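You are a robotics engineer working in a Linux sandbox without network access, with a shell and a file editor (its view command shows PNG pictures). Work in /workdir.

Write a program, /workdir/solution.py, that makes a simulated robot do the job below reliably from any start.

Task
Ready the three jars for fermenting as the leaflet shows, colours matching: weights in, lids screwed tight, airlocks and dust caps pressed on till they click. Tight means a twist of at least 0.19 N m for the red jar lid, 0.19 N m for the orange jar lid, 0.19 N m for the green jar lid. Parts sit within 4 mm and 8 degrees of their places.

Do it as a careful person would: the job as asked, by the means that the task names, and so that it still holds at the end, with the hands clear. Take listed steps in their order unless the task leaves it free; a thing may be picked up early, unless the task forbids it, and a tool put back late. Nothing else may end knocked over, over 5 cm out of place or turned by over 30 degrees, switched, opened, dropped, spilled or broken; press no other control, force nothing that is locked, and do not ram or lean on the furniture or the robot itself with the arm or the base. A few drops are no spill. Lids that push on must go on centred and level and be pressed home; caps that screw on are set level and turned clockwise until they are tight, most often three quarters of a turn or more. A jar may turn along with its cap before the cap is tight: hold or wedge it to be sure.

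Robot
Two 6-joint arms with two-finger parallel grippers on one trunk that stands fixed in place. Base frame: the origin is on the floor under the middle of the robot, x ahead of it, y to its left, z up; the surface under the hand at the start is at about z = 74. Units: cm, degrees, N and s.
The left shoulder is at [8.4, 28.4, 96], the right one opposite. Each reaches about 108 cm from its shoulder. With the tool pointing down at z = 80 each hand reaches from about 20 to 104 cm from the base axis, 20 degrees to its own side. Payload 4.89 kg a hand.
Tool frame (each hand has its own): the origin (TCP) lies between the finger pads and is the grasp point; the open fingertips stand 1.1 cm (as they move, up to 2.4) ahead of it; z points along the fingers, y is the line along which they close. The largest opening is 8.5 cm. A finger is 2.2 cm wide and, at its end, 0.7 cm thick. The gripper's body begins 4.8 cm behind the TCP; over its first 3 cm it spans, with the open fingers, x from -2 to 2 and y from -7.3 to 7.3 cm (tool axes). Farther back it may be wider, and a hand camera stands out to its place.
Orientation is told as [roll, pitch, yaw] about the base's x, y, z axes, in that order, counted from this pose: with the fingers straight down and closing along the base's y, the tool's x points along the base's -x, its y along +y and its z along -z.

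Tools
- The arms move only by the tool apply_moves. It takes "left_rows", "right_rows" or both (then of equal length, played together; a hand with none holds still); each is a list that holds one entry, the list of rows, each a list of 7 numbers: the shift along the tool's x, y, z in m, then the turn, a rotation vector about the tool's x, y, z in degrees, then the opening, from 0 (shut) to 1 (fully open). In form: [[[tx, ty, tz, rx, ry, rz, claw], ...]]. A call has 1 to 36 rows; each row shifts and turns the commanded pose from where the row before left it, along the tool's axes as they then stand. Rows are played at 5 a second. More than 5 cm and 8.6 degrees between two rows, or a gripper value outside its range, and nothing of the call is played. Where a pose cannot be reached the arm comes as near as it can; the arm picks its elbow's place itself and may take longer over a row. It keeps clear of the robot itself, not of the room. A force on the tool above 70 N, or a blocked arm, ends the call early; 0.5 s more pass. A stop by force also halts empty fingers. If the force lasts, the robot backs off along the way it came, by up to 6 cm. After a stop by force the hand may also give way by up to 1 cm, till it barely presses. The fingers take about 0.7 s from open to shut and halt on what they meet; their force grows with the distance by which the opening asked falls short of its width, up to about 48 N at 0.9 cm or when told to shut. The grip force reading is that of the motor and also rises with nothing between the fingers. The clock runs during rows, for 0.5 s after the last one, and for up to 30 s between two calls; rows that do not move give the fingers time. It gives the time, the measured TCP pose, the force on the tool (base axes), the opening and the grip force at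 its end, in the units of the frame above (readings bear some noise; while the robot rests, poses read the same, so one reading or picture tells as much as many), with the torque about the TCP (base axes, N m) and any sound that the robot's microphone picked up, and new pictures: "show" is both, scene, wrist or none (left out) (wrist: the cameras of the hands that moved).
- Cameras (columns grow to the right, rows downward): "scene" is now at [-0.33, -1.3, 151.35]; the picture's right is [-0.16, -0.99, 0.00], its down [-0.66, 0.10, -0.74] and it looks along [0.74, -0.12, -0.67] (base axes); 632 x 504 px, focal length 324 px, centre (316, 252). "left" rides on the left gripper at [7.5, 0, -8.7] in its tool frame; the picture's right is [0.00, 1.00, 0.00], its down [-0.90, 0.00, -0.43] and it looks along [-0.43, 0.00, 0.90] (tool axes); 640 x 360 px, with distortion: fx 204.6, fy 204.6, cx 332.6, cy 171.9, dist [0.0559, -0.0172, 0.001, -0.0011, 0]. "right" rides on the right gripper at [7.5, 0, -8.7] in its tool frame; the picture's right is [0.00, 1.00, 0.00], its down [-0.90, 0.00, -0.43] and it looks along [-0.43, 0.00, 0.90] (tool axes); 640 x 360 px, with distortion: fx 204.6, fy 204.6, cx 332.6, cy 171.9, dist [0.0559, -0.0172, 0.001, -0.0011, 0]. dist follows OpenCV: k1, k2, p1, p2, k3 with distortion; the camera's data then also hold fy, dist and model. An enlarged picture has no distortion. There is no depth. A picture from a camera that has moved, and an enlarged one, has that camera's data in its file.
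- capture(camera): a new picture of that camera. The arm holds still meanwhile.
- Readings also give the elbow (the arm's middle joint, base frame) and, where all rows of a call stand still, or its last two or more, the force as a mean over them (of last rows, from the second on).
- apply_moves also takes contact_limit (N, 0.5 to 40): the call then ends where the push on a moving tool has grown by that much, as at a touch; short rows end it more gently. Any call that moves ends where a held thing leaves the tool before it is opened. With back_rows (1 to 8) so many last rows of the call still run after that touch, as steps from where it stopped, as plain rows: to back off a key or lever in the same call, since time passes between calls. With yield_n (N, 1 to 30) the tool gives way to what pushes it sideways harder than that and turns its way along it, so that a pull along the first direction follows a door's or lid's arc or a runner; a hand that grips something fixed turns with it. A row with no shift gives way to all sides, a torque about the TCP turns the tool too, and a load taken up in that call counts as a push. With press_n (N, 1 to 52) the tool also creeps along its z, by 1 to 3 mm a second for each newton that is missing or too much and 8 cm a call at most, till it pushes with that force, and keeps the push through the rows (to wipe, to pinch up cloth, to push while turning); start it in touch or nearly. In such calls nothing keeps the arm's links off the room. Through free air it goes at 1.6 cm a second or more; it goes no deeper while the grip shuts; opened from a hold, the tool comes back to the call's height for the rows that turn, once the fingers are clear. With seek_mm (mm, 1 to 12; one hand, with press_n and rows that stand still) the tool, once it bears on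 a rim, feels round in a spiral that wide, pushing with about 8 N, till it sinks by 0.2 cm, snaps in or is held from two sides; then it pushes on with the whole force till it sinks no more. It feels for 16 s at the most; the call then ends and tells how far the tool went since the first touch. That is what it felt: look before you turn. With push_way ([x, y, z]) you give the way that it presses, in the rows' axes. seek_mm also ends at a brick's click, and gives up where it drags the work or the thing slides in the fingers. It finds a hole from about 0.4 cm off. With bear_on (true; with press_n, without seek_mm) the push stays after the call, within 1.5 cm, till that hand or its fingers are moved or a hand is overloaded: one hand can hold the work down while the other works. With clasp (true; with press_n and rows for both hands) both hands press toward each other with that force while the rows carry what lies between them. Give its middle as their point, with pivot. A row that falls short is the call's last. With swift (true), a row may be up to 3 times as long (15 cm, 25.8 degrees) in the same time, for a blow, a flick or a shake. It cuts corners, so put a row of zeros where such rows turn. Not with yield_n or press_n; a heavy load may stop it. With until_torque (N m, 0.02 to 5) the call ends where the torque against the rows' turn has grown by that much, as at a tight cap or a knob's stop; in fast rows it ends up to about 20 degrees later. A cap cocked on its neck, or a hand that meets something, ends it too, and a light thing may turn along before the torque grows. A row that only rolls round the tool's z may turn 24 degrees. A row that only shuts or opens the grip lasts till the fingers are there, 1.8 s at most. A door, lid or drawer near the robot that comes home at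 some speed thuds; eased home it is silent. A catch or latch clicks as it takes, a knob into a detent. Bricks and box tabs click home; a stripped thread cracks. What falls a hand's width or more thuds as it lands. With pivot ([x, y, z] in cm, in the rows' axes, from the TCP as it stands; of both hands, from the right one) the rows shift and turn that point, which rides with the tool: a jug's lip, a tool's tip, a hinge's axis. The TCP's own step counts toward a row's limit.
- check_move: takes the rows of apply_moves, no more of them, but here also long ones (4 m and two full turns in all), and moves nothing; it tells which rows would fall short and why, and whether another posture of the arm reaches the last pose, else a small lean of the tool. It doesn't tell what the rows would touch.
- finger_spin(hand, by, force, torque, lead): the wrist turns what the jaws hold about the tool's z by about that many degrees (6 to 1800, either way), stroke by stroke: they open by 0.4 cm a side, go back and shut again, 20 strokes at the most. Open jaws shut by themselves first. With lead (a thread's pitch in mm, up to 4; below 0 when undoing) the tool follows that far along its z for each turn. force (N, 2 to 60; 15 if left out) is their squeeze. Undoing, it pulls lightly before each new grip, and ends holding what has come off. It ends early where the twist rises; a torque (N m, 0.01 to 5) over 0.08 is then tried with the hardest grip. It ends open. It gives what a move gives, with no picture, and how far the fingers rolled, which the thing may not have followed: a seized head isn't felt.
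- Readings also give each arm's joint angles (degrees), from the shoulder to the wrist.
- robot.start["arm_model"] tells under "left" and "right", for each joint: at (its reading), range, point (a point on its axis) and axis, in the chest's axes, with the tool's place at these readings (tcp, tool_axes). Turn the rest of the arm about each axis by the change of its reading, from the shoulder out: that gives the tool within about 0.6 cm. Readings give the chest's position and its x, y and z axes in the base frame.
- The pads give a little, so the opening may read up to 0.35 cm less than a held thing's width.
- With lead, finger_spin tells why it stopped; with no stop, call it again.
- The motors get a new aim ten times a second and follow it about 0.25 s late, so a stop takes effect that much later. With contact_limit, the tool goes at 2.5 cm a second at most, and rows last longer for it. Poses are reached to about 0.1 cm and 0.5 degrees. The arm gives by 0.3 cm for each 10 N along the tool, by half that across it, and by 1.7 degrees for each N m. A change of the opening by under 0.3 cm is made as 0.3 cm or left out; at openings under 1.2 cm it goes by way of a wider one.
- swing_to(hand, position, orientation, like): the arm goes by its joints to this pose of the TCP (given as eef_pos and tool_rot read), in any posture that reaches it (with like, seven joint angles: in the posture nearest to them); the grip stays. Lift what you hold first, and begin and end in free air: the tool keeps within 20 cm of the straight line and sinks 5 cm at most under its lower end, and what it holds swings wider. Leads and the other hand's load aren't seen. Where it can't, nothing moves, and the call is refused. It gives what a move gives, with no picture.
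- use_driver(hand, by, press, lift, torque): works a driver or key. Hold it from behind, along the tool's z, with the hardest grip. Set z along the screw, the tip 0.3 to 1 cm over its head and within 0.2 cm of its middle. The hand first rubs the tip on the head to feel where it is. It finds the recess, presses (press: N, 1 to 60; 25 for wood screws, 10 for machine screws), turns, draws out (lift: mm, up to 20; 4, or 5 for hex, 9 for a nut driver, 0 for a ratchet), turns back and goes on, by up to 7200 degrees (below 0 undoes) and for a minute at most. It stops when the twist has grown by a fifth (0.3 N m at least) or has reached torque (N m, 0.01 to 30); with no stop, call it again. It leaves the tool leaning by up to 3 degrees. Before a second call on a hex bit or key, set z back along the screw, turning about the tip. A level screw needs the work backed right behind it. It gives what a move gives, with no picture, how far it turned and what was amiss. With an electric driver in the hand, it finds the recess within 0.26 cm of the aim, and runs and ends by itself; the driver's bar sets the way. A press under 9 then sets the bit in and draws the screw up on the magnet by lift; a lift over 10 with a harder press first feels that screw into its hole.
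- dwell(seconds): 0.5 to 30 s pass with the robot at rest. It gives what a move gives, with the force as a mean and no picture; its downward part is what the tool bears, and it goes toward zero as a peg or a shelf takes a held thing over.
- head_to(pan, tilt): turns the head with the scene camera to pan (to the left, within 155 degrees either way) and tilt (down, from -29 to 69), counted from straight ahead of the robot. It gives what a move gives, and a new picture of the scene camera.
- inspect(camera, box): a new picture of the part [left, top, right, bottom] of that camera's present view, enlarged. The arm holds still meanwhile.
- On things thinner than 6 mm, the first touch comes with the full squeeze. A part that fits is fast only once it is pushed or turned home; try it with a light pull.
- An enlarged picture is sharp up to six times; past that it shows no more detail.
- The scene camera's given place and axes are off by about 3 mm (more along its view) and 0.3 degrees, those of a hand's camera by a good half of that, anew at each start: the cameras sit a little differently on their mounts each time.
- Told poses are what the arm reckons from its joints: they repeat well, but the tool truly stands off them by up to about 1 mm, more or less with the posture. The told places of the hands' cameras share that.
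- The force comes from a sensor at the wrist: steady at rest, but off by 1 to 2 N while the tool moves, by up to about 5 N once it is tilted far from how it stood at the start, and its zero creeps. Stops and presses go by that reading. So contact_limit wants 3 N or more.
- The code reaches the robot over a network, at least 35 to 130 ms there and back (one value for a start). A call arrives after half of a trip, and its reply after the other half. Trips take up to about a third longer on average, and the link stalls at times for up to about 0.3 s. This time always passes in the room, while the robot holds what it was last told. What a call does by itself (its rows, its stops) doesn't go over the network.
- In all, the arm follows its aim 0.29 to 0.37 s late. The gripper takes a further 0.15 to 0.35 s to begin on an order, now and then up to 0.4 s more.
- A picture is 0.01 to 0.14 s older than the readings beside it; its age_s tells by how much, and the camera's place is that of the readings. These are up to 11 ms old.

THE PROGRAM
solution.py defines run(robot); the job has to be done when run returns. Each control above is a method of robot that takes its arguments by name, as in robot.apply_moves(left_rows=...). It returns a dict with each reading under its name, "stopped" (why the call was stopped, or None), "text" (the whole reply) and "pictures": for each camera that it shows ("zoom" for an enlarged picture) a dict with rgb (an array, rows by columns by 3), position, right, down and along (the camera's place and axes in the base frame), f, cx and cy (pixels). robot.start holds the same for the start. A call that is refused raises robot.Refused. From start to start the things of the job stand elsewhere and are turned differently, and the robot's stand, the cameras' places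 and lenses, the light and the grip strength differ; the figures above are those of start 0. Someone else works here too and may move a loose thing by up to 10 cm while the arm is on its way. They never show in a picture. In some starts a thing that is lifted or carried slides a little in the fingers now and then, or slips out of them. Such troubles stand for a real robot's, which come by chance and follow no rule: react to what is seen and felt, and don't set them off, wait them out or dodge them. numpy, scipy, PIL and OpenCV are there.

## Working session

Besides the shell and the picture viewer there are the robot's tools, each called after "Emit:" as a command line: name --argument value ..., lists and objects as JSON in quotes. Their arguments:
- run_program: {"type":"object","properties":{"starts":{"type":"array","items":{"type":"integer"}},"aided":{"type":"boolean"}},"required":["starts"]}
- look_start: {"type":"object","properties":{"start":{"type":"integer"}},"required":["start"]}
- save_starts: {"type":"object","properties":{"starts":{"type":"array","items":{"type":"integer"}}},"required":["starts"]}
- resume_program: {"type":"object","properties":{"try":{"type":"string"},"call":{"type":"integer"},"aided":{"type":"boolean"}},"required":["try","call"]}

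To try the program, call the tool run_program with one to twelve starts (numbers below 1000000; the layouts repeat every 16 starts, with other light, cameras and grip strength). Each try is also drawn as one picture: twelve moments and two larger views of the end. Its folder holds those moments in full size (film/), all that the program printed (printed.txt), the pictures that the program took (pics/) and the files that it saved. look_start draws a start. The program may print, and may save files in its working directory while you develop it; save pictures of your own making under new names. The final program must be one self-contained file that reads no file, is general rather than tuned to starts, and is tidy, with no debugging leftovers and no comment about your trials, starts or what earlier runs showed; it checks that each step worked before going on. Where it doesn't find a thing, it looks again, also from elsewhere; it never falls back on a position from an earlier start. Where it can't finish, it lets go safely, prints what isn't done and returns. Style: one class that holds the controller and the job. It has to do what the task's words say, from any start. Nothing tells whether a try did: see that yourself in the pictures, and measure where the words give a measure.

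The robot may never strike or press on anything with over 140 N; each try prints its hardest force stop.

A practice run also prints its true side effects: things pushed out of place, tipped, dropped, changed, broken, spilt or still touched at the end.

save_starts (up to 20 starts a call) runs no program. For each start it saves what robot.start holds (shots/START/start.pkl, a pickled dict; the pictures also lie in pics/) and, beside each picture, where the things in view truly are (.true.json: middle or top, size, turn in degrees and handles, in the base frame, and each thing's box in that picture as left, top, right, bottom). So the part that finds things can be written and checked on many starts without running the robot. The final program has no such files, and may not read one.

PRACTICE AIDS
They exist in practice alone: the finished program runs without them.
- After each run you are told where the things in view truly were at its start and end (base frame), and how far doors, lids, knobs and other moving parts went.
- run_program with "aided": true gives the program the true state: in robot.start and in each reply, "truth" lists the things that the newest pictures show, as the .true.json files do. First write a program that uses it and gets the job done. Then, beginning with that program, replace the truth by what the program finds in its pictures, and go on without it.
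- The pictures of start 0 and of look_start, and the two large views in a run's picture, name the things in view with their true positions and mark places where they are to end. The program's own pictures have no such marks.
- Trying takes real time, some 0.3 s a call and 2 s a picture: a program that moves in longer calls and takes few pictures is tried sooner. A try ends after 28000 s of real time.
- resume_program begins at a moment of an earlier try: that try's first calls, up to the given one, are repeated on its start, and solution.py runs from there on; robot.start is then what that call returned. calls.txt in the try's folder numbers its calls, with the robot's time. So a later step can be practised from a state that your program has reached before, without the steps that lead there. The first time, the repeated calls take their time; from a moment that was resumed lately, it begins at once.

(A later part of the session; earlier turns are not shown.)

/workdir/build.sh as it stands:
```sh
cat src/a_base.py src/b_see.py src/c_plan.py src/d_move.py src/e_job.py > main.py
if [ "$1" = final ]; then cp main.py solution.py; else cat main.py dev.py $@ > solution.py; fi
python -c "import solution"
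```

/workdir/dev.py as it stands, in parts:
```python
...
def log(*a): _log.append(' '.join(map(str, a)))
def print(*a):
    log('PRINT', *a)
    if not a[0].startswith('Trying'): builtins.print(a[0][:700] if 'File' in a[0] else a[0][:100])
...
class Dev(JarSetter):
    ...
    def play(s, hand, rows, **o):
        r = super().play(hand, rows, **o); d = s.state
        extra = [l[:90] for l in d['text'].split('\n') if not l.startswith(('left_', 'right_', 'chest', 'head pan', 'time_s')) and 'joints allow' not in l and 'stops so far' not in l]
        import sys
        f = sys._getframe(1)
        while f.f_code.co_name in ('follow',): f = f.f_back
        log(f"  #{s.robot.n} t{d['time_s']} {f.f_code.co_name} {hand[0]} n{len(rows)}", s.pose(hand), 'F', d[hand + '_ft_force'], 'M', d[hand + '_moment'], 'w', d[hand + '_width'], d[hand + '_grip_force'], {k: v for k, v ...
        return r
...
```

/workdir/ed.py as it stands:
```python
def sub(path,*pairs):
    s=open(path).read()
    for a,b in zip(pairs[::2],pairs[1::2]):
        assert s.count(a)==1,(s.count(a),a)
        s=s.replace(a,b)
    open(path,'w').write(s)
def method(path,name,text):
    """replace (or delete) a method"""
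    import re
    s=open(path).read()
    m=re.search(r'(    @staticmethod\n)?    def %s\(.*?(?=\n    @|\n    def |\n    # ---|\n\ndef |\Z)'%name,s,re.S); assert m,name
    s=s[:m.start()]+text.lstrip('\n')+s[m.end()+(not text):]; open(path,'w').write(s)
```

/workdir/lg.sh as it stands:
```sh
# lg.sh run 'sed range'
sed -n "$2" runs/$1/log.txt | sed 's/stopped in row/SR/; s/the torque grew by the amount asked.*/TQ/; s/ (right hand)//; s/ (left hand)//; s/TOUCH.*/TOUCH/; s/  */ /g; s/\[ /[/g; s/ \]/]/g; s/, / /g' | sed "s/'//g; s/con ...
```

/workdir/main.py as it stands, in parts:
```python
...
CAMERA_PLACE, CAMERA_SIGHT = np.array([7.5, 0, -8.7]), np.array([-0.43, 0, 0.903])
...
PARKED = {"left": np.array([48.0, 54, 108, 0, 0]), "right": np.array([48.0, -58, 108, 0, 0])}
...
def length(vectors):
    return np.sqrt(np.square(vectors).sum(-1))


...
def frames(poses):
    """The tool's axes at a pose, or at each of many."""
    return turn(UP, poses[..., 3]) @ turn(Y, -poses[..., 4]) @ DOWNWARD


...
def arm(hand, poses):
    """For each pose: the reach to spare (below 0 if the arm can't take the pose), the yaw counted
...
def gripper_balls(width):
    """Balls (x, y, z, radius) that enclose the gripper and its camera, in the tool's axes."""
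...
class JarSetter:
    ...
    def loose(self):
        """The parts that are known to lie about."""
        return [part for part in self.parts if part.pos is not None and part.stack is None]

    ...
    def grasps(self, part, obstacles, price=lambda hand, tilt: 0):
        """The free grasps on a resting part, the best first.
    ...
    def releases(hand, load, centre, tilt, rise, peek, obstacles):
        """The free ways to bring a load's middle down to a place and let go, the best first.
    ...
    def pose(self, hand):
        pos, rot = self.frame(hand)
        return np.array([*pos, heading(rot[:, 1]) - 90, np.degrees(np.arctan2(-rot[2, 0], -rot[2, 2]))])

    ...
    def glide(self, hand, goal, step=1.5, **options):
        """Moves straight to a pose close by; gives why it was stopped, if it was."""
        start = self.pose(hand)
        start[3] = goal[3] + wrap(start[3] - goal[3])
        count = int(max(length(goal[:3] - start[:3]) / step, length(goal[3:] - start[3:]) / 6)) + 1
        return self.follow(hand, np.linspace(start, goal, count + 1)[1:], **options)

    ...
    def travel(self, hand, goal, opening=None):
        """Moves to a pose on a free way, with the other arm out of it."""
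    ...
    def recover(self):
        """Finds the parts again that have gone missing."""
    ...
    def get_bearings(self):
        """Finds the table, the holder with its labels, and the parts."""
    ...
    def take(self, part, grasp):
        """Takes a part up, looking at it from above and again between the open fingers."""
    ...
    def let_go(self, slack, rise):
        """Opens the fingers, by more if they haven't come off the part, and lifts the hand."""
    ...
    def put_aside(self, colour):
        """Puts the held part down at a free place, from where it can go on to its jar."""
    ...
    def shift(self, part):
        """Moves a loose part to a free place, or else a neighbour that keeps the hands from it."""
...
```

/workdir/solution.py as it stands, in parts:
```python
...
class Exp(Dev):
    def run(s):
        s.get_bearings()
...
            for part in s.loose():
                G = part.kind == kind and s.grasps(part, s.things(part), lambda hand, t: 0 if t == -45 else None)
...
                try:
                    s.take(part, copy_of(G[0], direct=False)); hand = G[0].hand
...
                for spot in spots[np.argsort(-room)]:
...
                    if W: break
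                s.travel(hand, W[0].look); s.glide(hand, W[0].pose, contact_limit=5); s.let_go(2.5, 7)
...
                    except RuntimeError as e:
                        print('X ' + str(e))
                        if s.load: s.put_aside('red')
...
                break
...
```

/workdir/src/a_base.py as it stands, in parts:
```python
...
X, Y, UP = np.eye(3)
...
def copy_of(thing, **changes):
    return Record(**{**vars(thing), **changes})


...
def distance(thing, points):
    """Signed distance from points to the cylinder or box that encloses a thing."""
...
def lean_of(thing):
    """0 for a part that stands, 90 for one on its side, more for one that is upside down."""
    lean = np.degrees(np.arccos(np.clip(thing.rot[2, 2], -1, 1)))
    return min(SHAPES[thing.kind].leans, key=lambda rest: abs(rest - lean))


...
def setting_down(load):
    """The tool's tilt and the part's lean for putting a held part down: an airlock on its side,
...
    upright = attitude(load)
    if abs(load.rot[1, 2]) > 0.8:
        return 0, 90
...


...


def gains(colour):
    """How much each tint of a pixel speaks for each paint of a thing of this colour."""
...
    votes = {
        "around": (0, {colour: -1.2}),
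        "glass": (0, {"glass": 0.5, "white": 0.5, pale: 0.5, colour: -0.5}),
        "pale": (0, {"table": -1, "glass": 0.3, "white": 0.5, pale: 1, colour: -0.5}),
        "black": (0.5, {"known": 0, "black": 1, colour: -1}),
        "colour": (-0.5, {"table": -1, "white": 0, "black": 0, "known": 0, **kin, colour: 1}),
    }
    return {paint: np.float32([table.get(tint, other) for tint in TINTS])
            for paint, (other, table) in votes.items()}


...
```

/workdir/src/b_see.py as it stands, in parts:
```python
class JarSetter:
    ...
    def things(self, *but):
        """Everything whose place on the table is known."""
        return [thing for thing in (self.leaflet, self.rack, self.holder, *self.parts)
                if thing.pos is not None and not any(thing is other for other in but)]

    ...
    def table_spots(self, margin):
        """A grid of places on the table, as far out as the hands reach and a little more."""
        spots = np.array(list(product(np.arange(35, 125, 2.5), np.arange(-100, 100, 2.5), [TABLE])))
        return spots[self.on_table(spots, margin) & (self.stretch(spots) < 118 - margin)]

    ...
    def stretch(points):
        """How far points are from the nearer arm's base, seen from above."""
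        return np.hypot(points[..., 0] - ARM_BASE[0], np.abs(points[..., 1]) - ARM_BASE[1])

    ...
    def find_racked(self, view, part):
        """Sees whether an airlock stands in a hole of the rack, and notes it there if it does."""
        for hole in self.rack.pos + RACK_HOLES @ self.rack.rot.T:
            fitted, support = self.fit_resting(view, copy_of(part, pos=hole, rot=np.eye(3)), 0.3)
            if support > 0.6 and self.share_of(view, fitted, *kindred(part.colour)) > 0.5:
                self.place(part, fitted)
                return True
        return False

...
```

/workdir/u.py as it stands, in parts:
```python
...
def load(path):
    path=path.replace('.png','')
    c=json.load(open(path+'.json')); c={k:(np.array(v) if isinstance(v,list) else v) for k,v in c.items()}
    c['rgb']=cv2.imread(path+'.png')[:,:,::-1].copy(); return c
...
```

View /workdir/v/a.png

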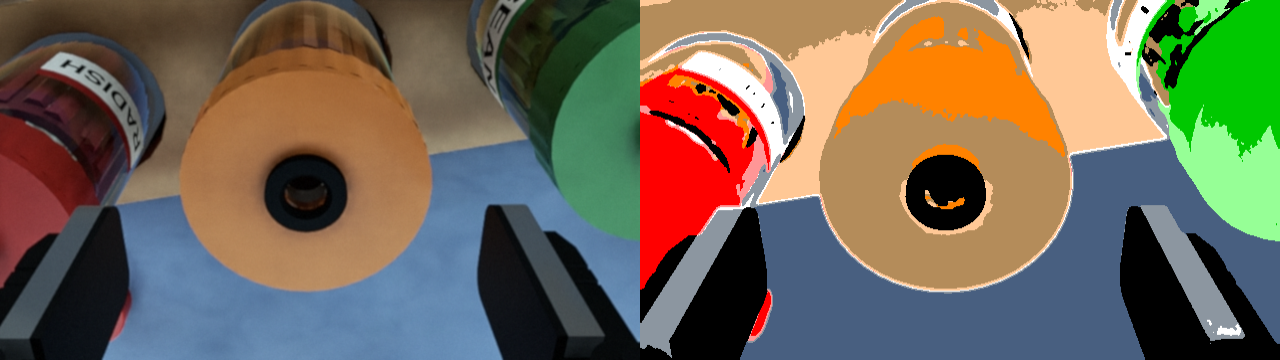

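```bash
cd /workdir && python - <<'E'
from ed import *
sub('src/a_base.py','''def gains(colour):''','''def kindred(colour):
    """The tints in which a colour can show under glare or in shade, the palest last."""
    return ("orange", "wood", "pale orange") if colour in ("orange", "wood") else (colour, "pale " + colour)


def gains(colour):''','''    pale = "pale orange" if colour == "wood" else "pale " + colour
    kin = "orange" if colour == "wood" else pale
''','''    kin, pale = dict.fromkeys(kindred(colour), 0.5), kindred(colour)[-1]
''','''"known": 0, kin: 0.5, pale: 0.5,
                          colour: 1}),''','''"known": 0, **kin, colour: 1}),''',
'''    if load.kind == "airlock" or load.kind == "jar" and abs(upright) > 67:
        return upright - np.copysign(90, upright), 90
    tilt = upright if -67 < upright < (67 if load.kind == "jar" else 52) else np.copysign(45, upright)
    return tilt, abs(upright - tilt)
''','''    if load.kind != "airlock" and -67 < upright < (67 if load.kind == "jar" else 52):
        return upright, 0
    lean = 90 if load.kind in ("airlock", "jar") or abs(upright) > 100 else abs(upright) - 45
    return upright - np.copysign(lean, upright), lean
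''','''an airlock on its side,
    the others as upright as can be."""''','''an airlock on its side,
    the others upright if that can be, else so that they tip upright or can be taken afresh."""''')
sub('src/b_see.py','''        tints = [part.colour, "pale " + part.colour] + ["wood"] * (part.colour == "orange")
''','','fitted, *tints) > 0.5','fitted, *kindred(part.colour)) > 0.5','fitted, part.colour, "pale " + part.colour)','fitted, *kindred(part.colour))')
E
cat > e11.py <<'E'

class Exp(Dev):
    def run(s):
        s.get_bearings()
        for kind in ('cap', 'lid'):
            for part in s.loose():
                G = part.kind == kind and s.grasps(part, s.things(part), lambda hand, t: 0 if t == -45 else None)
                if not G: continue
                try:
                    s.take(part, copy_of(G[0], direct=False)); hand = G[0].hand
                except RuntimeError as e: continue
                spots = s.table_spots(15); spots = spots[s.stretch(spots) < 98]; room = np.min([distance(t, spots + UP) for t in s.things()], 0)
                for spot in spots[np.argsort(-room)]:
                    W = s.releases(hand, s.load, spot + 5.2 * UP, 80, 2, 0, s.things()) or s.releases(hand, s.load, spot + 7.5 * UP, 72, 2, 0, s.things())
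                    if W: break
                s.travel(hand, W[0].look); s.glide(hand, W[0].pose, contact_limit=5); s.let_go(2.5, 7)
                part.last_seen, part.tumbled = spot, True; s.recover(); L = []
                for n in range(6):
                    if part.pos is None: s.recover(); L.append(None); continue
                    L.append(lean_of(part))
                    if not L[-1]: break
                    try: s.shift(part)
                    except RuntimeError as e:
                        print('X ' + str(e))
                        if s.load: s.put_aside('red')
                print(f'{part.name} {W[0].pose[4]} {L}')
                break
Dev = Exp
E
./build.sh e11.py
```

```text
(no output)
```

Emit:
run_program --starts '[29,31,42,36]' --aided true

```text
start 29: the program ran to its end; ended at 130 s after 73 calls; force stops 0; side effects: none; picture: runs/017_start29/film.png
truly, at the start (base frame, cm): jar holder middle [87.0, -15.0, 75.4], turned -90.0 degrees; radish jar middle [94.8, 16.1, 79.2], turned 21.0 degrees; pickling weight middle [71.7, -2.9, 75.1], turned -136.0 degrees; carrot jar middle [72.3, 20.4, 79.2], turned -8.0 degrees; pickling weight middle [82.3, 5.8, 75.1], turned -87.0 degrees; bean jar middle [85.9, 14.6, 79.2], turned -124.0 degrees; pickling weight middle [74.0, 32.2, 75.1], turned 16.0 degrees; red jar lid middle [90.3, -57.1, 74.9], turned -5.0 degrees; red airlock middle [105.8, -53.9, 75.6], turned 169.0 degrees; red dust cap middle [67.7, -32.2, 74.7], turned 180.0 degrees; orange jar lid middle [75.7, -30.6, 74.9], turned 119.0 degrees; orange airlock middle [70.3, -41.0, 75.6], turned 84.0 degrees; orange dust cap middle [77.1, -16.3, 74.7], turned 75.0 degrees; green jar lid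 middle [82.3, -45.3, 74.9], turned -27.0 degrees; green airlock middle [96.4, -18.1, 75.6], turned -44.0 degrees; green dust cap middle [68.7, -10.9, 74.7], turned 159.0 degrees
truly, at the end (base frame, cm): jar holder middle [87.0, -15.0, 75.4], turned -90.0 degrees; radish jar middle [94.8, 16.1, 79.2], turned 21.0 degrees; pickling weight middle [71.7, -2.9, 75.1], turned -136.0 degrees; carrot jar middle [72.3, 20.4, 79.2], turned -8.0 degrees; pickling weight middle [82.3, 5.8, 75.1], turned -87.0 degrees; bean jar middle [85.9, 14.6, 79.2], turned -124.0 degrees; pickling weight middle [74.0, 32.2, 75.1], turned 16.0 degrees; red jar lid middle [80.0, -57.4, 74.9], turned -99.0 degrees; red airlock middle [105.8, -53.9, 75.6], turned 169.0 degrees; red dust cap middle [70.4, -74.3, 74.7], turned 113.0 degrees; orange jar lid middle [75.7, -30.6, 74.9], turned 119.0 degrees; orange airlock middle [70.3, -41.0, 75.6], turned 84.0 degrees; orange dust cap middle [77.1, -16.3, 74.7], turned 75.0 degrees; green jar lid middle [82.3, -45.3, 74.9], turned -27.0 degrees; green airlock middle [96.4, -18.1, 75.6], turned -44.0 degrees; green dust cap middle [68.7, -10.9, 74.7], turned 159.0 degrees
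red cap 72.0 [0]
red lid 72.0 [180, 90, 0]
real 160s cpu 6s mishaps 2 slips 0 {'red': '', 'orange': '', 'green': ''}

start 31: the program ran to its end; ended at 283 s after 147 calls; force stops 0; side effects: none; picture: runs/017_start31/film.png
truly, at the start (base frame, cm): jar holder middle [87.0, 5.0, 75.4], turned -90.0 degrees; radish jar middle [82.5, 24.4, 79.2], turned 129.0 degrees; pickling weight middle [68.2, 33.2, 75.1], turned 17.0 degrees; carrot jar middle [92.7, 33.8, 79.2], turned -39.0 degrees; pickling weight middle [71.8, 13.1, 75.1], turned -44.0 degrees; bean jar middle [96.3, 17.6, 79.2], turned -180.0 degrees; pickling weight middle [75.4, 34.1, 75.1], turned 146.0 degrees; red jar lid middle [78.0, -27.9, 74.9], turned -27.0 degrees; red airlock middle [72.7, -15.2, 75.6], turned -124.0 degrees; red dust cap middle [71.2, 21.3, 74.7], turned 2.0 degrees; orange jar lid middle [78.0, -0.4, 74.9], turned -174.0 degrees; orange airlock middle [95.5, -5.9, 75.6], turned -57.0 degrees; orange dust cap middle [72.0, -36.2, 74.7], turned -141.0 degrees; green jar lid middle [68.0, -24.3, 74.9], turned 14.0 degrees; green airlock middle [79.0, -40.1, 75.6], turned -87.0 degrees; green dust cap middle [69.1, 0.7, 74.7], turned -3.0 degrees
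truly, at the end (base frame, cm): jar holder middle [87.0, 5.0, 75.4], turned -90.0 degrees; radish jar middle [82.5, 24.4, 79.2], turned 129.0 degrees; pickling weight middle [68.2, 33.2, 75.1], turned 17.0 degrees; carrot jar middle [92.7, 33.8, 79.2], turned -39.0 degrees; pickling weight middle [71.8, 13.1, 75.1], turned -44.0 degrees; bean jar middle [96.3, 17.6, 79.2], turned -180.0 degrees; pickling weight middle [75.4, 34.1, 75.1], turned 146.0 degrees; red jar lid middle [79.9, -25.1, 74.9], turned -137.0 degrees; red airlock middle [72.7, -15.2, 75.6], turned -124.0 degrees; red dust cap middle [82.2, 45.0, 74.7], turned -175.0 degrees; orange jar lid middle [78.0, -0.4, 74.9], turned -174.0 degrees; orange airlock middle [95.5, -5.9, 75.6], turned -57.0 degrees; orange dust cap middle [72.0, -36.2, 74.7], turned -141.0 degrees; green jar lid middle [68.0, -24.3, 74.9], turned 14.0 degrees; green airlock middle [79.0, -40.1, 75.6], turned -87.0 degrees; green dust cap middle [69.1, 0.7, 74.7], turned -3.0 degrees
X the red cap is no longer where it was
red cap 72.0 [180, None, 180, 90, 180, 90]
red lid 72.0 [180, 90, 0]
real 337s cpu 11s mishaps 3 slips 0 {'red': '', 'orange': '', 'green': ''}

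start 42: the program ran to its end; ended at 233 s after 111 calls; force stops 0; side effects: none; picture: runs/017_start42/film.png
truly, at the start (base frame, cm): jar holder middle [85.6, -4.4, 75.4], turned -89.0 degrees; radish jar middle [81.5, 31.9, 79.2], turned 137.0 degrees; pickling weight middle [66.7, -1.7, 75.1], turned 55.0 degrees; carrot jar middle [70.6, 19.7, 79.2], turned 125.0 degrees; pickling weight middle [100.0, 25.3, 75.1], turned -119.0 degrees; bean jar middle [86.3, 19.6, 79.2], turned -73.0 degrees; pickling weight middle [66.4, 8.5, 75.1], turned -94.0 degrees; red jar lid middle [70.8, -48.8, 74.9], turned -91.0 degrees; red airlock middle [81.4, -26.3, 75.6], turned 110.0 degrees; red dust cap middle [66.5, -12.4, 74.7], turned -152.0 degrees; orange jar lid middle [97.6, 2.6, 74.9], turned 111.0 degrees; orange airlock middle [68.0, -31.6, 75.6], turned 170.0 degrees; orange dust cap middle [69.3, -22.7, 74.7], turned -103.0 degrees; green jar lid middle [79.1, -41.4, 74.9], turned 176.0 degrees; green airlock middle [75.8, -6.1, 75.6], turned -9.0 degrees; green dust cap middle [94.7, -17.5, 74.7], turned -133.0 degrees
truly, at the end (base frame, cm): jar holder middle [85.6, -4.4, 75.4], turned -89.0 degrees; radish jar middle [81.5, 31.9, 79.2], turned 137.0 degrees; pickling weight middle [66.7, -1.7, 75.1], turned 55.0 degrees; carrot jar middle [70.6, 19.7, 79.2], turned 125.0 degrees; pickling weight middle [100.0, 25.3, 75.1], turned -119.0 degrees; bean jar middle [86.3, 19.6, 79.2], turned -73.0 degrees; pickling weight middle [66.4, 8.5, 75.1], turned -94.0 degrees; red jar lid middle [74.8, -14.9, 76.9], turned 0.0 degrees; red airlock middle [81.4, -26.3, 75.6], turned 110.0 degrees; red dust cap middle [87.5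, -52.5, 76.0], turned 165.0 degrees; orange jar lid middle [97.6, 2.6, 74.9], turned 111.0 degrees; orange airlock middle [68.0, -31.6, 75.6], turned 170.0 degrees; orange dust cap middle [69.3, -22.7, 74.7], turned -103.0 degrees; green jar lid middle [79.1, -41.4, 74.9], turned 176.0 degrees; green airlock middle [75.8, -6.1, 75.6], turned -9.0 degrees; green dust cap middle [94.7, -17.5, 74.7], turned -133.0 degrees
X no hand can get at the red cap
X no hand can get at the red cap
X no hand can get at the red cap
X no hand can get at the red cap
X no hand can get at the red cap
red cap 72.0 [180, 90, 90, 90, 90, 90]
X the red lid is no longer where it was
X the red lid is no longer where it was
X the red lid is no longer where it was
red lid 72.0 [180, 90, None, 90, None, 90]
real 288s cpu 43s mishaps 10 slips 0 {'red': '', 'orange': '', 'green': ''}

start 36: the program ran to its end; ended at 110 s after 52 calls; force stops 0; side effects: pickle lid radish is still touched; picture: runs/017_start36/film.png
truly, at the start (base frame, cm): jar holder middle [87.8, -12.9, 75.4], turned 102.0 degrees; radish jar middle [87.0, 10.5, 79.2], turned 140.0 degrees; pickling weight middle [70.2, -11.0, 75.1], turned -144.0 degrees; carrot jar middle [93.6, 33.5, 79.2], turned 8.0 degrees; pickling weight middle [68.1, 2.1, 75.1], turned 22.0 degrees; bean jar middle [77.8, 30.1, 79.2], turned 74.0 degrees; pickling weight middle [69.1, 20.9, 75.1], turned -96.0 degrees; red jar lid middle [71.4, -48.3, 74.9], turned 122.0 degrees; red airlock middle [99.3, -41.7, 75.6], turned -133.0 degrees; red dust cap middle [70.4, -17.9, 74.7], turned 167.0 degrees; orange jar lid middle [70.2, -35.2, 74.9], turned -35.0 degrees; orange airlock middle [91.9, -58.2, 75.6],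 turned 145.0 degrees; orange dust cap middle [66.9, -27.1, 74.7], turned -88.0 degrees; green jar lid middle [82.5, -54.1, 74.9], turned 102.0 degrees; green airlock middle [96.6, -49.6, 75.6], turned -14.0 degrees; green dust cap middle [81.3, -35.0, 74.7], turned 2.0 degrees
truly, at the end (base frame, cm): jar holder middle [87.8, -12.9, 75.4], turned 102.0 degrees; radish jar middle [87.0, 10.5, 79.2], turned 140.0 degrees; pickling weight middle [70.2, -11.0, 75.1], turned -144.0 degrees; carrot jar middle [93.6, 33.5, 79.2], turned 8.0 degrees; pickling weight middle [68.1, 2.1, 75.1], turned 22.0 degrees; bean jar middle [77.8, 30.1, 79.2], turned 74.0 degrees; pickling weight middle [69.1, 20.9, 75.1], turned -96.0 degrees; red jar lid middle [74.8, 8.2, 83.7], turned 48.0 degrees; red airlock middle [99.3, -41.7, 75.6], turned -133.0 degrees; red dust cap middle [75.1, -62.9, 76.0], turned -75.0 degrees; orange jar lid middle [70.2, -35.2, 74.9], turned -35.0 degrees; orange airlock middle [91.9, -58.2, 75.6], turned 145.0 degrees; orange dust cap middle [66.9, -27.1, 74.7], turned -88.0 degrees; green jar lid middle [82.5, -54.1, 74.9], turned 102.0 degrees; green airlock middle [96.6, -49.6, 75.6], turned -14.0 degrees; green dust cap middle [81.3, -35.0, 74.7], turned 2.0 degrees
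X no hand can get at the red cap
X no hand can get at the red cap
X no hand can get at the red cap
X no hand can get at the red cap
X no hand can get at the red cap
red cap 72.0 [180, 90, 90, 90, 90, 90]
Traceback (most recent call last):
  File "solution.py", line 1745, in run
    J.run()
    ~~~~~^^
  File "solution.py", line 1765, in run
    s.travel(hand, W[0].look); s.glide(hand, W[0].pose, contact_limit=5); s.let_go(2.5, 7)
    ~~~~~~~~^^^^^^^^^^^^^^^^^
  File "solution.py", line 1205, in travel
    raise RuntimeError(f"the {hand} arm didn't get where it should")
RuntimeError: the right arm didn't get where it should

real 150s cpu 29s mishaps 7 slips 0 {'red': '', 'orange': '', 'green': ''}
```

```bash
cd /workdir && for r in 31 42; do echo == $r; n=$(grep -n "ASIDE" runs/017_start$r/log.txt | head -1 | cut -d: -f1); ./lg.sh 017_start$r "$n,\$p" 135 | grep -v "q0.[0-5]" | grep -v "check_load\| glide . n[1-7] " | head -62; done; tail -4 runs/017_start36/log.txt | cut -c1-50; grep -B3 Traceback runs/017_start36/log.txt | cut -c1-260
```

```text
== 31
ASIDE red cap
 #48 t99.0 travel l n41 [86.1 43.62 81.36 -135.1 30.1] F [1.1 1.6 -1.7] M [-0.28 0.19 -0.01] w 3.84 38.1 
 #51 t103.5 glide l n15 [86.05 43.51 77.39 -135. 30.1] F [1.7 1.1 -0.7] M [-0.18 0.22 0.0] w 3.84 38.1 {cl: 3} SR 9: TOUCH
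 #52 t105.4 grip l n4 [86.05 43.51 77.39 -135. 30.1] F [1.8 1.3 -0.8] M [-0.21 0.26 -0.01] w 5.05 0.0 
 #54 t110.7 travel l n16 [87.04 39.17 86.6 -59.8 -30.3] F [-1.2 -0.3 1.3] M [-0.07 -0.19 -0.06] w 8.53 0.0 
 fit23 z21 search red cap q0.92 d[0.01 -0.01 0.02] err [0.02 0.03 -0.03] tilt 90.0/90 
 fit24 z21 search red cap q0.91 d[0.08 0.02 0.38] err [0.1 0.06 0.33] tilt 93.0/90 
 fit25 z21 search red cap q0.93 d[-0.02 -0.01 0.03] err [-0. 0.03 -0.02] tilt 90.0/90 
 fit26 z21 search red cap q0.92 d[-0. -0.05 0.35] err [0.01 -0.01 0.3] tilt 90.4/90 
TAKE red cap [84.9 42.73 75.95] left [85.39 43.22 77.32 44.83 -30.] open 6.7 cost 21.2 direct False
 #56 t115.9 travel l n20 [85.43 43.19 81.82 44.9 -29.9] F [1.2 1.4 -1.2] M [-0.25 0.2 -0.01] w 6.73 0.1 
 fit27 z22 refind red cap q0.79 d[-0. 0. 0.06] err [-0. 0.03 0.01] tilt 90.0/90 
 fit28 z22 refind red cap q0.79 d[-0. 0. 0.06] err [-0. 0.03 0.01] tilt 90.0/90 
 #59 t119.2 glide l n8 [85.44 43.19 77.24 44.8 -30.] F [1.3 0.9 -1.0] M [-0.19 0.19 -0.01] w 6.73 0.1 {cl: 5} 
 fit29 z23 refind red cap q0.87 d[-0. -0.01 0.07] err [-0.01 0.02 0.02] tilt 90.0/90 
 fit30 z23 refind red cap q0.86 d[-0. -0.01 0.06] err [-0.01 0.02 0.01] tilt 90.0/90 
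 #61 t121.5 grip l n4 [85.44 43.2 77.26 44.8 -29.9] F [1.4 0.9 -0.9] M [-0.18 0.21 -0.02] w 3.88 37.8 
ASIDE red cap
 #63 t126.9 travel l n15 [81.41 45. 80.28 0.08 44.6] F [-1.0 1.3 2.3] M [-0.12 0.16 -0.11] w 3.88 38.6 
 #66 t131.4 glide l n16 [81.39 44.99 76.46 0.09 45.] F [-0.6 1.1 2.9] M [-0.11 0.21 -0.08] w 3.88 38.8 {cl: 3} SR 8: TOUCH
 #67 t133.3 grip l n4 [81.39 45. 76.46 0.09 45.] F [-1.0 1.4 2.6] M [-0.15 0.19 -0.1] w 5.05 0.0 
 #69 t138.4 travel l n15 [85.07 42.12 85.76 -45.2 -30.1] F [-0.4 -0.2 0.9] M [-0.05 -0.09 -0.01] w 8.53 0.0 
 fit34 z25 search red cap q0.98 d[-0.08 0.05 0.07] err [0.06 0.05 0.07] tilt 0.0/180 
 fit35 z25 search red cap q0.98 d[-0.07 0.04 0.51] err [0.07 0.04 0.51] tilt 0.8/180 
 fit36 z25 search red cap q0.89 d[-0.11 0.05 0.03] err [0.03 0.06 0.03] tilt 180.0/180 
 fit37 z25 search red cap q0.98 d[-0.13 0.07 0.2] err [0.01 0.07 0.2] tilt 174.9/180 
TAKE red cap [82.13 45.16 74.7] left [82.13 46.53 75.96 90. -60.] open 6.7 cost 13.9 direct False
 #71 t144.6 travel l n26 [82.14 46.58 80.21 89.97 -60.2] F [2.0 3.7 -1.1] M [-0.41 0.15 -0.26] w 6.73 0.0 
 fit38 z26 refind red cap q0.67 d[-0.01 -0.04 0.07] err [0.02 0.01 0.07] tilt 180.0/180 
 fit39 z26 refind red cap q0.67 d[-0.01 -0.04 0.07] err [0.02 0.01 0.07] tilt 180.0/180 
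 #74 t147.9 glide l n8 [82.15 46.5 75.93 89.85 -59.7] F [2.1 3.5 -0.9] M [-0.37 0.14 -0.28] w 6.73 0.1 {cl: 5} 
 fit40 z27 refind red cap q0.76 d[0. -0. 0.06] err [0.02 0.01 0.06] tilt 180.0/180 
 fit41 z27 refind red cap q0.76 d[0. -0. 0.06] err [0.02 0.01 0.06] tilt 180.0/180 
 #76 t150.1 grip l n4 [82.15 46.53 76.15 -269.9 -59.8] F [0.9 4.9 4.2] M [-0.38 0.23 -0.28] w 3.88 38.5 
ASIDE red cap
 #79 t160.7 travel l n38 [85.99 43.53 81.36 -135. 30.2] F [1.5 1.6 -1.9] M [-0.29 0.28 0.01] w 3.88 38.2 
 #82 t165.4 glide l n16 [85.97 43.53 77.48 -134.85 30.2] F [1.9 1.2 -0.5] M [-0.24 0.23 -0.01] w 3.88 38.5 {cl: 3} SR 9: TOUCH
 #83 t167.3 grip l n4 [85.97 43.53 77.48 -134.85 30.2] F [1.4 1.1 -1.1] M [-0.21 0.21 0.0] w 5.08 0.0 
 #85 t172.6 travel l n16 [86.94 39.19 86.58 -60.35 -30.] F [-1.2 -0.1 1.1] M [-0.07 -0.19 -0.06] w 8.53 0.0 
 fit45 z29 search red cap q0.89 d[0.01 -0. 0.02] err [0.07 0.04 -0.03] tilt 90.0/90 
 fit46 z29 search red cap q0.92 d[0.08 0.02 0.3] err [0.13 0.07 0.25] tilt 92.7/90 
 fit47 z29 search red cap q0.92 d[-0. -0.02 0.02] err [0.05 0.02 -0.03] tilt 90.0/90 
 fit48 z29 search red cap q0.92 d[0. -0.05 0.26] err [0.06 -0.01 0.21] tilt 90.4/90 
TAKE red cap [84.95 42.62 75.95] left [85.44 43.11 77.32 45.3 -30.] open 6.7 cost 21.2 direct False
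 #87 t177.9 travel l n21 [85.39 43.12 81.84 45.4 -29.9] F [1.7 1.1 -1.2] M [-0.22 0.27 -0.03] w 6.73 0.0 
 fit49 z30 refind red cap q0.80 d[-0.04 0.04 0.07] err [0.01 0.06 0.02] tilt 90.0/90 
 fit50 z30 refind red cap q0.77 d[-0.04 0.04 0.07] err [0.01 0.06 0.02] tilt 90.0/90 
 #90 t181.2 glide l n8 [85.41 43.15 77.35 44.9 -30.2] F [1.4 1.4 -1.3] M [-0.26 0.24 0.01] w 6.73 0.0 {cl: 5} 
 fit51 z31 refind red cap q0.82 d[0.02 0.01 0.07] err [0.03 0.08 0.02] tilt 90.0/90 
 fit52 z31 refind red cap q0.77 d[0.03 0.02 0.05] err [0.04 0.08 0.] tilt 90.0/90 
 #92 t183.5 grip l n4 [85.4 43.15 77.32 44.9 -30.2] F [1.4 1.4 -1.7] M [-0.28 0.25 0.01] w 3.88 39.2 
ASIDE red cap
 #94 t188.9 travel l n15 [81.31 45.03 80.23 0.11 45.1] F [-1.2 1.1 2.4] M [-0.11 0.16 -0.09] w 3.88 38.6 
 #97 t193.3 glide l n15 [81.31 45.06 76.46 0.12 45.1] F [-0.5 1.4 3.1] M [-0.14 0.18 -0.1] w 3.88 38.4 {cl: 3} SR 8: TOUCH
 #98 t195.1 grip l n4 [81.31 45.06 76.46 0.12 45.1] F [-1.0 1.8 2.7] M [-0.2 0.18 -0.12] w 5.15 0.1 
 #100 t200.3 travel l n15 [85.16 47.7 85.91 44.65 -30.] F [1.5 1.5 -1.3] M [-0.28 0.26 -0.01] w 8.53 0.1 
 fit56 z33 search red cap q0.98 d[0. 0.02 0.08] err [-0. 0.1 0.08] tilt 0.0/180 
 fit57 z33 search red cap q0.98 d[0.02 0.03 0.53] err [0.01 0.11 0.53] tilt 0.6/180 
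 fit58 z33 search red cap q0.91 d[-0.04 -0.01 0.03] err [-0.05 0.07 0.03] tilt 180.0/180 
 fit59 z33 search red cap q0.96 d[-0.06 -0.01 0.18] err [-0.07 0.06 0.18] tilt 174.5/180 
PRINT red cap 72.0 [180 None 180 90 180 90]
TAKE red lid [78.05 -27.84 74.95] right [78.52 -28.64 76.11 -60. -45.] open 8.5 cost 5.1 direct False
== 42
ASIDE red cap
 #38 t75.3 travel r n41 [87.05 -53.91 81.49 75.1 29.7] F [-0.4 -0.2 -0.9] M [0.08 -0.05 -0.01] w 3.88 41.0 
 #41 t80.1 glide r n15 [87.13 -53.89 77.46 75.05 30.3] F [-0.4 -0.1 0.0] M [0.08 -0.07 -0.01] w 3.88 40.8 {cl: 3} SR 10: TOUCH
 #42 t82.0 grip r n4 [87.13 -53.89 77.46 75.05 30.3] F [-0.6 -0.3 -0.9] M [0.07 -0.08 -0.01] w 5.08 0.0 
 #44 t86.5 travel r n11 [89.41 -49.14 86.57 59.95 -30.2] F [0.0 0.1 0.5] M [0.04 -0.07 0.01] w 8.48 0.0 
 fit17 z15 search red cap q0.73 d[0.07 0.06 0.] err [-0.02 -0.04 -0.05] tilt 90.0/90 
 fit18 z15 search red cap q0.87 d[0.06 0.04 0.25] err [-0.02 -0.06 0.2] tilt 87.4/90 
 fit19 z15 search red cap q0.78 d[0.07 0.04 0.] err [-0.02 -0.05 -0.05] tilt 90.0/90 
 fit20 z15 search red cap q0.86 d[0.06 0.04 0.21] err [-0.02 -0.06 0.16] tilt 91.8/90 
 fit21 z15 search red cap q0.76 d[0.07 0.06 -0.] err [-0.02 -0.04 -0.05] tilt 90.0/90 
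 fit22 z15 search red cap q0.80 d[0.06 0.02 0.14] err [-0.03 -0.08 0.09] tilt 87.1/90 
PRINT X no hand can get at the red cap
PRINT X no hand can get at the red cap
PRINT X no hand can get at the red cap
PRINT X no hand can get at the red cap
PRINT X no hand can get at the red cap
PRINT red cap 72.0 [180 90 90 90 90 90]
TAKE red lid [70.8 -48.61 74.95] right [71.7 -48.37 76.11 15. -45.] open 8.5 cost 4.8 direct False
 #46 t119.3 travel r n10 [71.73 -48.4 80.31 15.1 -45.1] F [0.4 0.3 0.2] M [0.02 -0.05 0.04] w 8.48 0.1 
 fit23 z16 refind red lid q0.96 d[0.05 -0.22 0.09] err [0.05 -0.03 0.14] tilt 0.0/0 
 fit24 z16 refind red lid q0.96 d[-0.02 0.07 0.1] err [0.06 -0.03 0.15] tilt 0.0/0 
 #49 t122.7 glide r n8 [71.76 -48.59 76.11 14.64 -44.7] F [-0.3 0.2 0.7] M [0.03 -0.19 0.06] w 8.48 0.1 {cl: 5} 
 fit25 z17 refind red lid q0.94 d[0.01 -0.03 0.08] err [0.06 -0.06 0.13] tilt 0.0/0 
 fit26 z17 refind red lid q0.94 d[0.01 -0.03 0.08] err [0.06 -0.06 0.13] tilt 0.0/0 
 #51 t124.9 grip r n4 [71.8 -48.6 76.23 14.67 -44.7] F [-0.7 0.6 3.4] M [0.04 -0.1 0.02] w 5.72 40.1 
 #53 t131.6 travel r n22 [101.39 -53.53 83.74 45.09 71.8] F [-1.2 -2.0 -2.3] M [0.26 -0.24 0.11] w 5.72 39.9 
 #55 t135.2 grip r n4 [101.44 -53.63 81.76 45.14 72.2] F [-0.8 -1.6 -1.8] M [0.22 -0.21 0.12] w 8.2 0.1 
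 #57 t141.4 travel r n18 [47.89 -57.97 107.99 -0. 0.2] F [-0.1 -0.5 -0.4] M [0.09 0.0 -0.02] w 8.2 0.1 
 #61 t146.1 travel r n17 [98.05 -50.39 85.42 -255. -29.6] F [0.2 -0.8 0.5] M [0.15 0.05 0.01] w 8.52 0.1 
 fit27 z21 search red lid q0.79 d[-0.05 -0.08 0.07] err [-0.1 -0.09 0.12] tilt 180.0/180 
 fit28 z21 search red lid q0.81 d[-0.06 -0.08 0.34] err [-0.11 -0.08 0.39] tilt 177.1/180 
 fit30 z21 search red lid q0.70 d[-0.05 0.06 0.73] err [-0.06 -0.09 0.78] tilt 15.5/180 
TAKE red lid [99.3 -54.59 74.95] right [98.8 -55.46 75.8 -120. -60.] open 8.5 cost 14.6 direct False
 #64 t158.5 travel r n50 [98.82 -55.49 80.04 -120. -59.9] F [-0.9 -1.2 -1.8] M [0.24 -0.17 0.01] w 8.52 0.1 
 fit31 z22 refind red lid q0.64 d[0.08 -0.04 0.11] err [-0.02 -0.13 0.16] tilt 180.0/180 
 fit32 z22 refind red lid q0.64 d[-0.05 0.03 0.11] err [-0.02 -0.13 0.16] tilt 180.0/180 
 #67 t161.9 glide r n8 [98.8 -55.47 75.8 -120. -59.9] F [-1.0 -1.7 -1.5] M [0.24 -0.16 0.04] w 8.52 0.1 {cl: 5} 
 fit33 z23 refind red lid q0.73 d[-0.03 0.03 0.08] err [-0.05 -0.1 0.13] tilt 180.0/180 
 fit34 z23 refind red lid q0.73 d[-0.03 0.03 0.09] err [-0.05 -0.1 0.14] tilt 180.0/180 
 #69 t164.2 grip r n4 [98.8 -55.53 75.97 -119.99 -60.] F [-1.9 -1.0 2.2] M [0.27 -0.15 0.01] w 5.72 40.2 
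ASIDE red lid
 #71 t170.8 travel r n21 [75.17 -13.91 81.99 -90.3 29.7] F [0.0 -0.7 -0.2] M [0.09 -0.03 0.0] w 5.72 40.6 
 #74 t175.6 glide r n15 [74.98 -13.95 78.06 -89.95 30.1] F [0.2 -0.6 0.8] M [0.12 0.0 0.02] w 5.72 40.0 {cl: 3} SR 9: TOUCH
 #75 t177.5 grip r n4 [74.98 -13.95 78.06 -89.95 30.1] F [0.4 -0.5 0.8] M [0.14 0.03 0.0] w 6.92 0.1 
 #77 t183.2 travel r n16 [78.74 -16.02 87.48 -14.85 -30.] F [-0.4 0.1 0.0] M [0.0 -0.08 0.0] w 8.52 0.1 
 fit38 z25 search red lid q0.71 d[0.03 0.02 0.01] err [0.07 -0. 0.01] tilt 90.0/90 
 fit39 z25 search red lid q0.87 d[0.04 0.18 0.15] err [0.08 0.16 0.15] tilt 94.1/90 
 fit40 z25 search red lid q0.87 d[-0.03 -0.03 0.01] err [0.08 0.23 0.01] tilt 90.0/90 
 fit41 z25 search red lid q0.89 d[-0.03 -0.06 0.23] err [0.09 0.2 0.23] tilt 91.0/90 
TAKE red lid [74.88 -14.67 76.9] right [74.88 -14.09 77.72 -89.91 45.] open 8.5 cost 17.9 direct False
 #79 t187.7 travel r n17 [74.94 -13.97 83.16 -89.74 44.9] F [0.7 -0.4 0.5] M [0.11 0.04 -0.04] w 8.52 0.0 
 fit42 z26 refind red lid q0.64 d[0.02 0.05 0.05] err [0.1 0.28 0.05] tilt 90.0/90 
 fit43 z26 refind red lid q0.63 d[0.02 0.05 0.05] err [0.1 0.28 0.05] tilt 90.0/90 
 #82 t191.5 glide r n10 [74.92 -14.06 77.72 -89.74 44.9] F [0.6 -0.8 1.1] M [0.22 0.03 -0.03] w 8.52 0.2 {cl: 5} 
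PRINT X the red lid is no longer where it was
 #86 t197.8 travel r n18 [48.11 -57.92 108.18 0.1 -0.3] F [-0.1 0.0 -0.2] M [0.01 0.01 0.0] w 8.52 0.1 
 #90 t202.7 travel r n18 [78.8 -15.87 87.63 -14.95 -29.9] F [-0.7 0.0 0.5] M [0.0 -0.19 -0.01] w 8.52 0.1 
 fit46 z32 search red lid q0.68 d[-0.06 0.06 0.01] err [0.08 0.04 0.01] tilt 90.0/90 
 fit47 z32 search red lid q0.89 d[-0.03 0.19 0.22] err [0.11 0.18 0.22] tilt 93.6/90 
 fit48 z32 search red lid q0.87 d[0.02 -0.04 0.02] err [0.09 0.27 0.02] tilt 90.0/90 
 fit49 z32 search red lid q0.88 d[0.04 -0.08 0.23] err [0.11 0.23 0.23] tilt 91.3/90 
TAKE red lid [74.89 -14.63 76.9] right [74.89 -14.06 77.72 -89.82 45.] open 8.5 cost 17.9 direct False
  File "solution.py", line 1205, in travel
    raise RuntimeError(f"the {hand} arm didn't get
RuntimeError: the right arm didn't get where it sh

  #50 t108.3 travel r n24 [ 73.57   8.88  84.11 -29.26  67.4 ] F [5.7, -0.4, -2.4] M [-0.06, 0.06, -0.38] w 5.75 48.1  right hand out of reach, approached as far as the arm can: row 22 (row 22: the arm would m
  #51 t109.4 travel r n5 [ 73.56   8.88  84.1  -29.25  67.4 ] F [5.7, -0.4, -2.4] M [-0.07, 0.06, -0.38] w 5.75 48.7  right hand out of reach, approached as far as the arm can: row 2 (row 2: the arm would mee
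  #52 t110.3 travel r n5 [ 73.56   8.88  84.1  -29.25  67.4 ] F [5.8, -0.6, -2.6] M [-0.07, 0.05, -0.36] w 5.75 49.0  right hand out of reach, approached as far as the arm can: row 1 (row 1: the arm would mee
PRINT Traceback (most recent call last):
```

```bash
cd /workdir && grep -h "out of reach" runs/01[4-7]*/log.txt | sed 's/ F \[.* w / /' | cut -c1-260 | head; tail -3 runs/017_start36/calls.txt | cut -c1-300; python - <<'E'
from main import *
np.set_printoptions(precision=1,suppress=True)
p=np.array([[73.56,8.88,84.1,-29.25,67.4]]); print(arm('right',p))
B=gripper_balls(5.7); C=p[0,:3]+B[:,:3]@frames(p[0]).T
L=arm('right',p)[2][0]
print([ (length(C-l[:3])-B[:,3]).min().round(1) for l in L])
print(arm('left',PARKED['left'][None])[2])
E
```

```text
  #62 t129.8 travel r n31 [42.81 11.72 84.04  6.68 65.5 ] 5.78 38.1  right hand out of reach, approached as far as the arm can: row 28 (row 28: the arm would m
  #63 t130.8 travel r n5 [42.82 11.7  84.01  6.78 65.4 ] 5.78 37.7  right hand out of reach, approached as far as the arm can: row 1 (row 1: the arm would mee
  #64 t131.8 travel r n5 [42.82 11.7  84.01  6.78 65.4 ] 5.78 37.3  right hand out of reach, approached as far as the arm can: row 1 (row 1: the arm would mee
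  #50 t108.3 travel r n24 [ 73.57   8.88  84.11 -29.26  67.4 ] 5.75 48.1  right hand out of reach, approached as far as the arm can: row 22 (row 22: the arm would m
  #51 t109.4 travel r n5 [ 73.56   8.88  84.1  -29.25  67.4 ] 5.75 48.7  right hand out of reach, approached as far as the arm can: row 2 (row 2: the arm would mee
  #52 t110.3 travel r n5 [ 73.56   8.88  84.1  -29.25  67.4 ] 5.75 49.0  right hand out of reach, approached as far as the arm can: row 1 (row 1: the arm would mee
50 108.3 s apply_moves
51 109.4 s apply_moves
52 110.3 s apply_moves
(array([11.6]), array([-29.2]), array([[[ 54.1,  19.8,  93.4,   6. ],
        [ 48.2,  14.4,  87.3,   6. ],
        [ 52.7,   9.5,  87.3,   6. ],
        [ 57.2,   4.5,  87.3,   6. ],
        [ 52.7,   0.5,  92.4,   6. ],
        [ 48.3,  -3.5,  97.4,   6. ],
        [ 43.9,  -7.6, 102.5,   6. ]]]))
[np.float64(0.1), np.float64(6.8), np.float64(6.5), np.float64(6.2), np.float64(12.9), np.float64(19.9), np.float64(26.7)]
[[[ 48.   54.  132.2   6. ]
  [ 39.7  48.4 132.2   6. ]
  [ 36.   54.  132.2   6. ]
  [ 32.2  59.6 132.2   6. ]
  [ 25.8  55.3 133.3   6. ]
  [ 19.3  50.9 134.5   6. ]
  [ 12.9  46.6 135.6   6. ]]]
```

```bash
cd /workdir && sed -i "s/extra = \[l\[:90\]/extra = [l[:200]/" dev.py && python - <<'E'
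from main import *
import glob
np.set_printoptions(precision=1,suppress=True)
B=gripper_balls(5.7); R=[]
for f in glob.glob('runs/01[4-7]*/log.txt'):
    for l in open(f):
        m=re.match(r'  #\d+ t[\d.]+ (\w+) ([lr]) n\d+ \[(.*?)\]',l)
        if m:
            p=np.array([list(map(float,m[3].split()))]); h={'l':'left','r':'right'}[m[2]]
            if abs(p[0,4])<20: continue
            C=p[0,:3]+B[:,:3]@frames(p[0]).T; L=arm(h,p)[2][0]
            D=length(C[:,None]-L[1:,:3])-B[:,3:]; i,j=np.unravel_index(D.argmin(),D.shape)
            cam=p[0,:3]+frames(p[0])@CAMERA_PLACE
            R.append((D.min().round(1),length(cam-L[1:4,:3]),B[i],j,p[0],'out of reach' in l))
R.sort(key=lambda r:r[0]); last=None
for r in R[:150]:
    if last is None or r[0]!=last: print(*r)
    last=r[0]
E
```

```text
3.9 [17.3 11.5  7.4] [  8.4   0.7 -10.7   1.5] 2 [ 85.7 -57.   82.9  60.4 -60. ] False
5.6 [22.3 19.6 18.9] [ -3.8   0.  -10.    2.5] 2 [33.6 10.9 83.7 45.4 72.2] False
6.1 [16.7 13.  12.2] [ 1.   6.1 -8.2  1. ] 2 [78.5 18.6 83.7 45.1 71.9] False
6.2 [17.3 14.1 13.7] [ 1.  -6.1 -8.2  1. ] 2 [ 73.6   8.9  84.1 -29.3  67.4] True
6.3 [18.1 13.  10. ] [  8.4  -0.7 -10.7   1.5] 2 [ 71.3  20.2  79.5 -90.3 -44.6] False
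6.4 [16.5 12.9 12.1] [ 1.   6.1 -8.2  1. ] 2 [88.1 18.1 83.8 45.  72.3] False
6.5 [19.7 14.2 10.3] [  0.    0.  -17.    4.1] 1 [ 73.  -65.2  80.2  75.  -60. ] False
6.6 [19.8 14.4 10.6] [  0.    0.  -17.    4.1] 1 [ 83.6 -69.2  75.8  75.3 -59.7] False
6.7 [17.2 14.8 15.2] [  0.    0.  -20.    4.1] 1 [ 87.4   8.9  92.  -30.3  60.9] False
6.8 [20.5 25.6 31.3] [  0.    0.  -20.    4.1] 0 [ 90.3   3.5  84.6  89.8 -29.9] False
```

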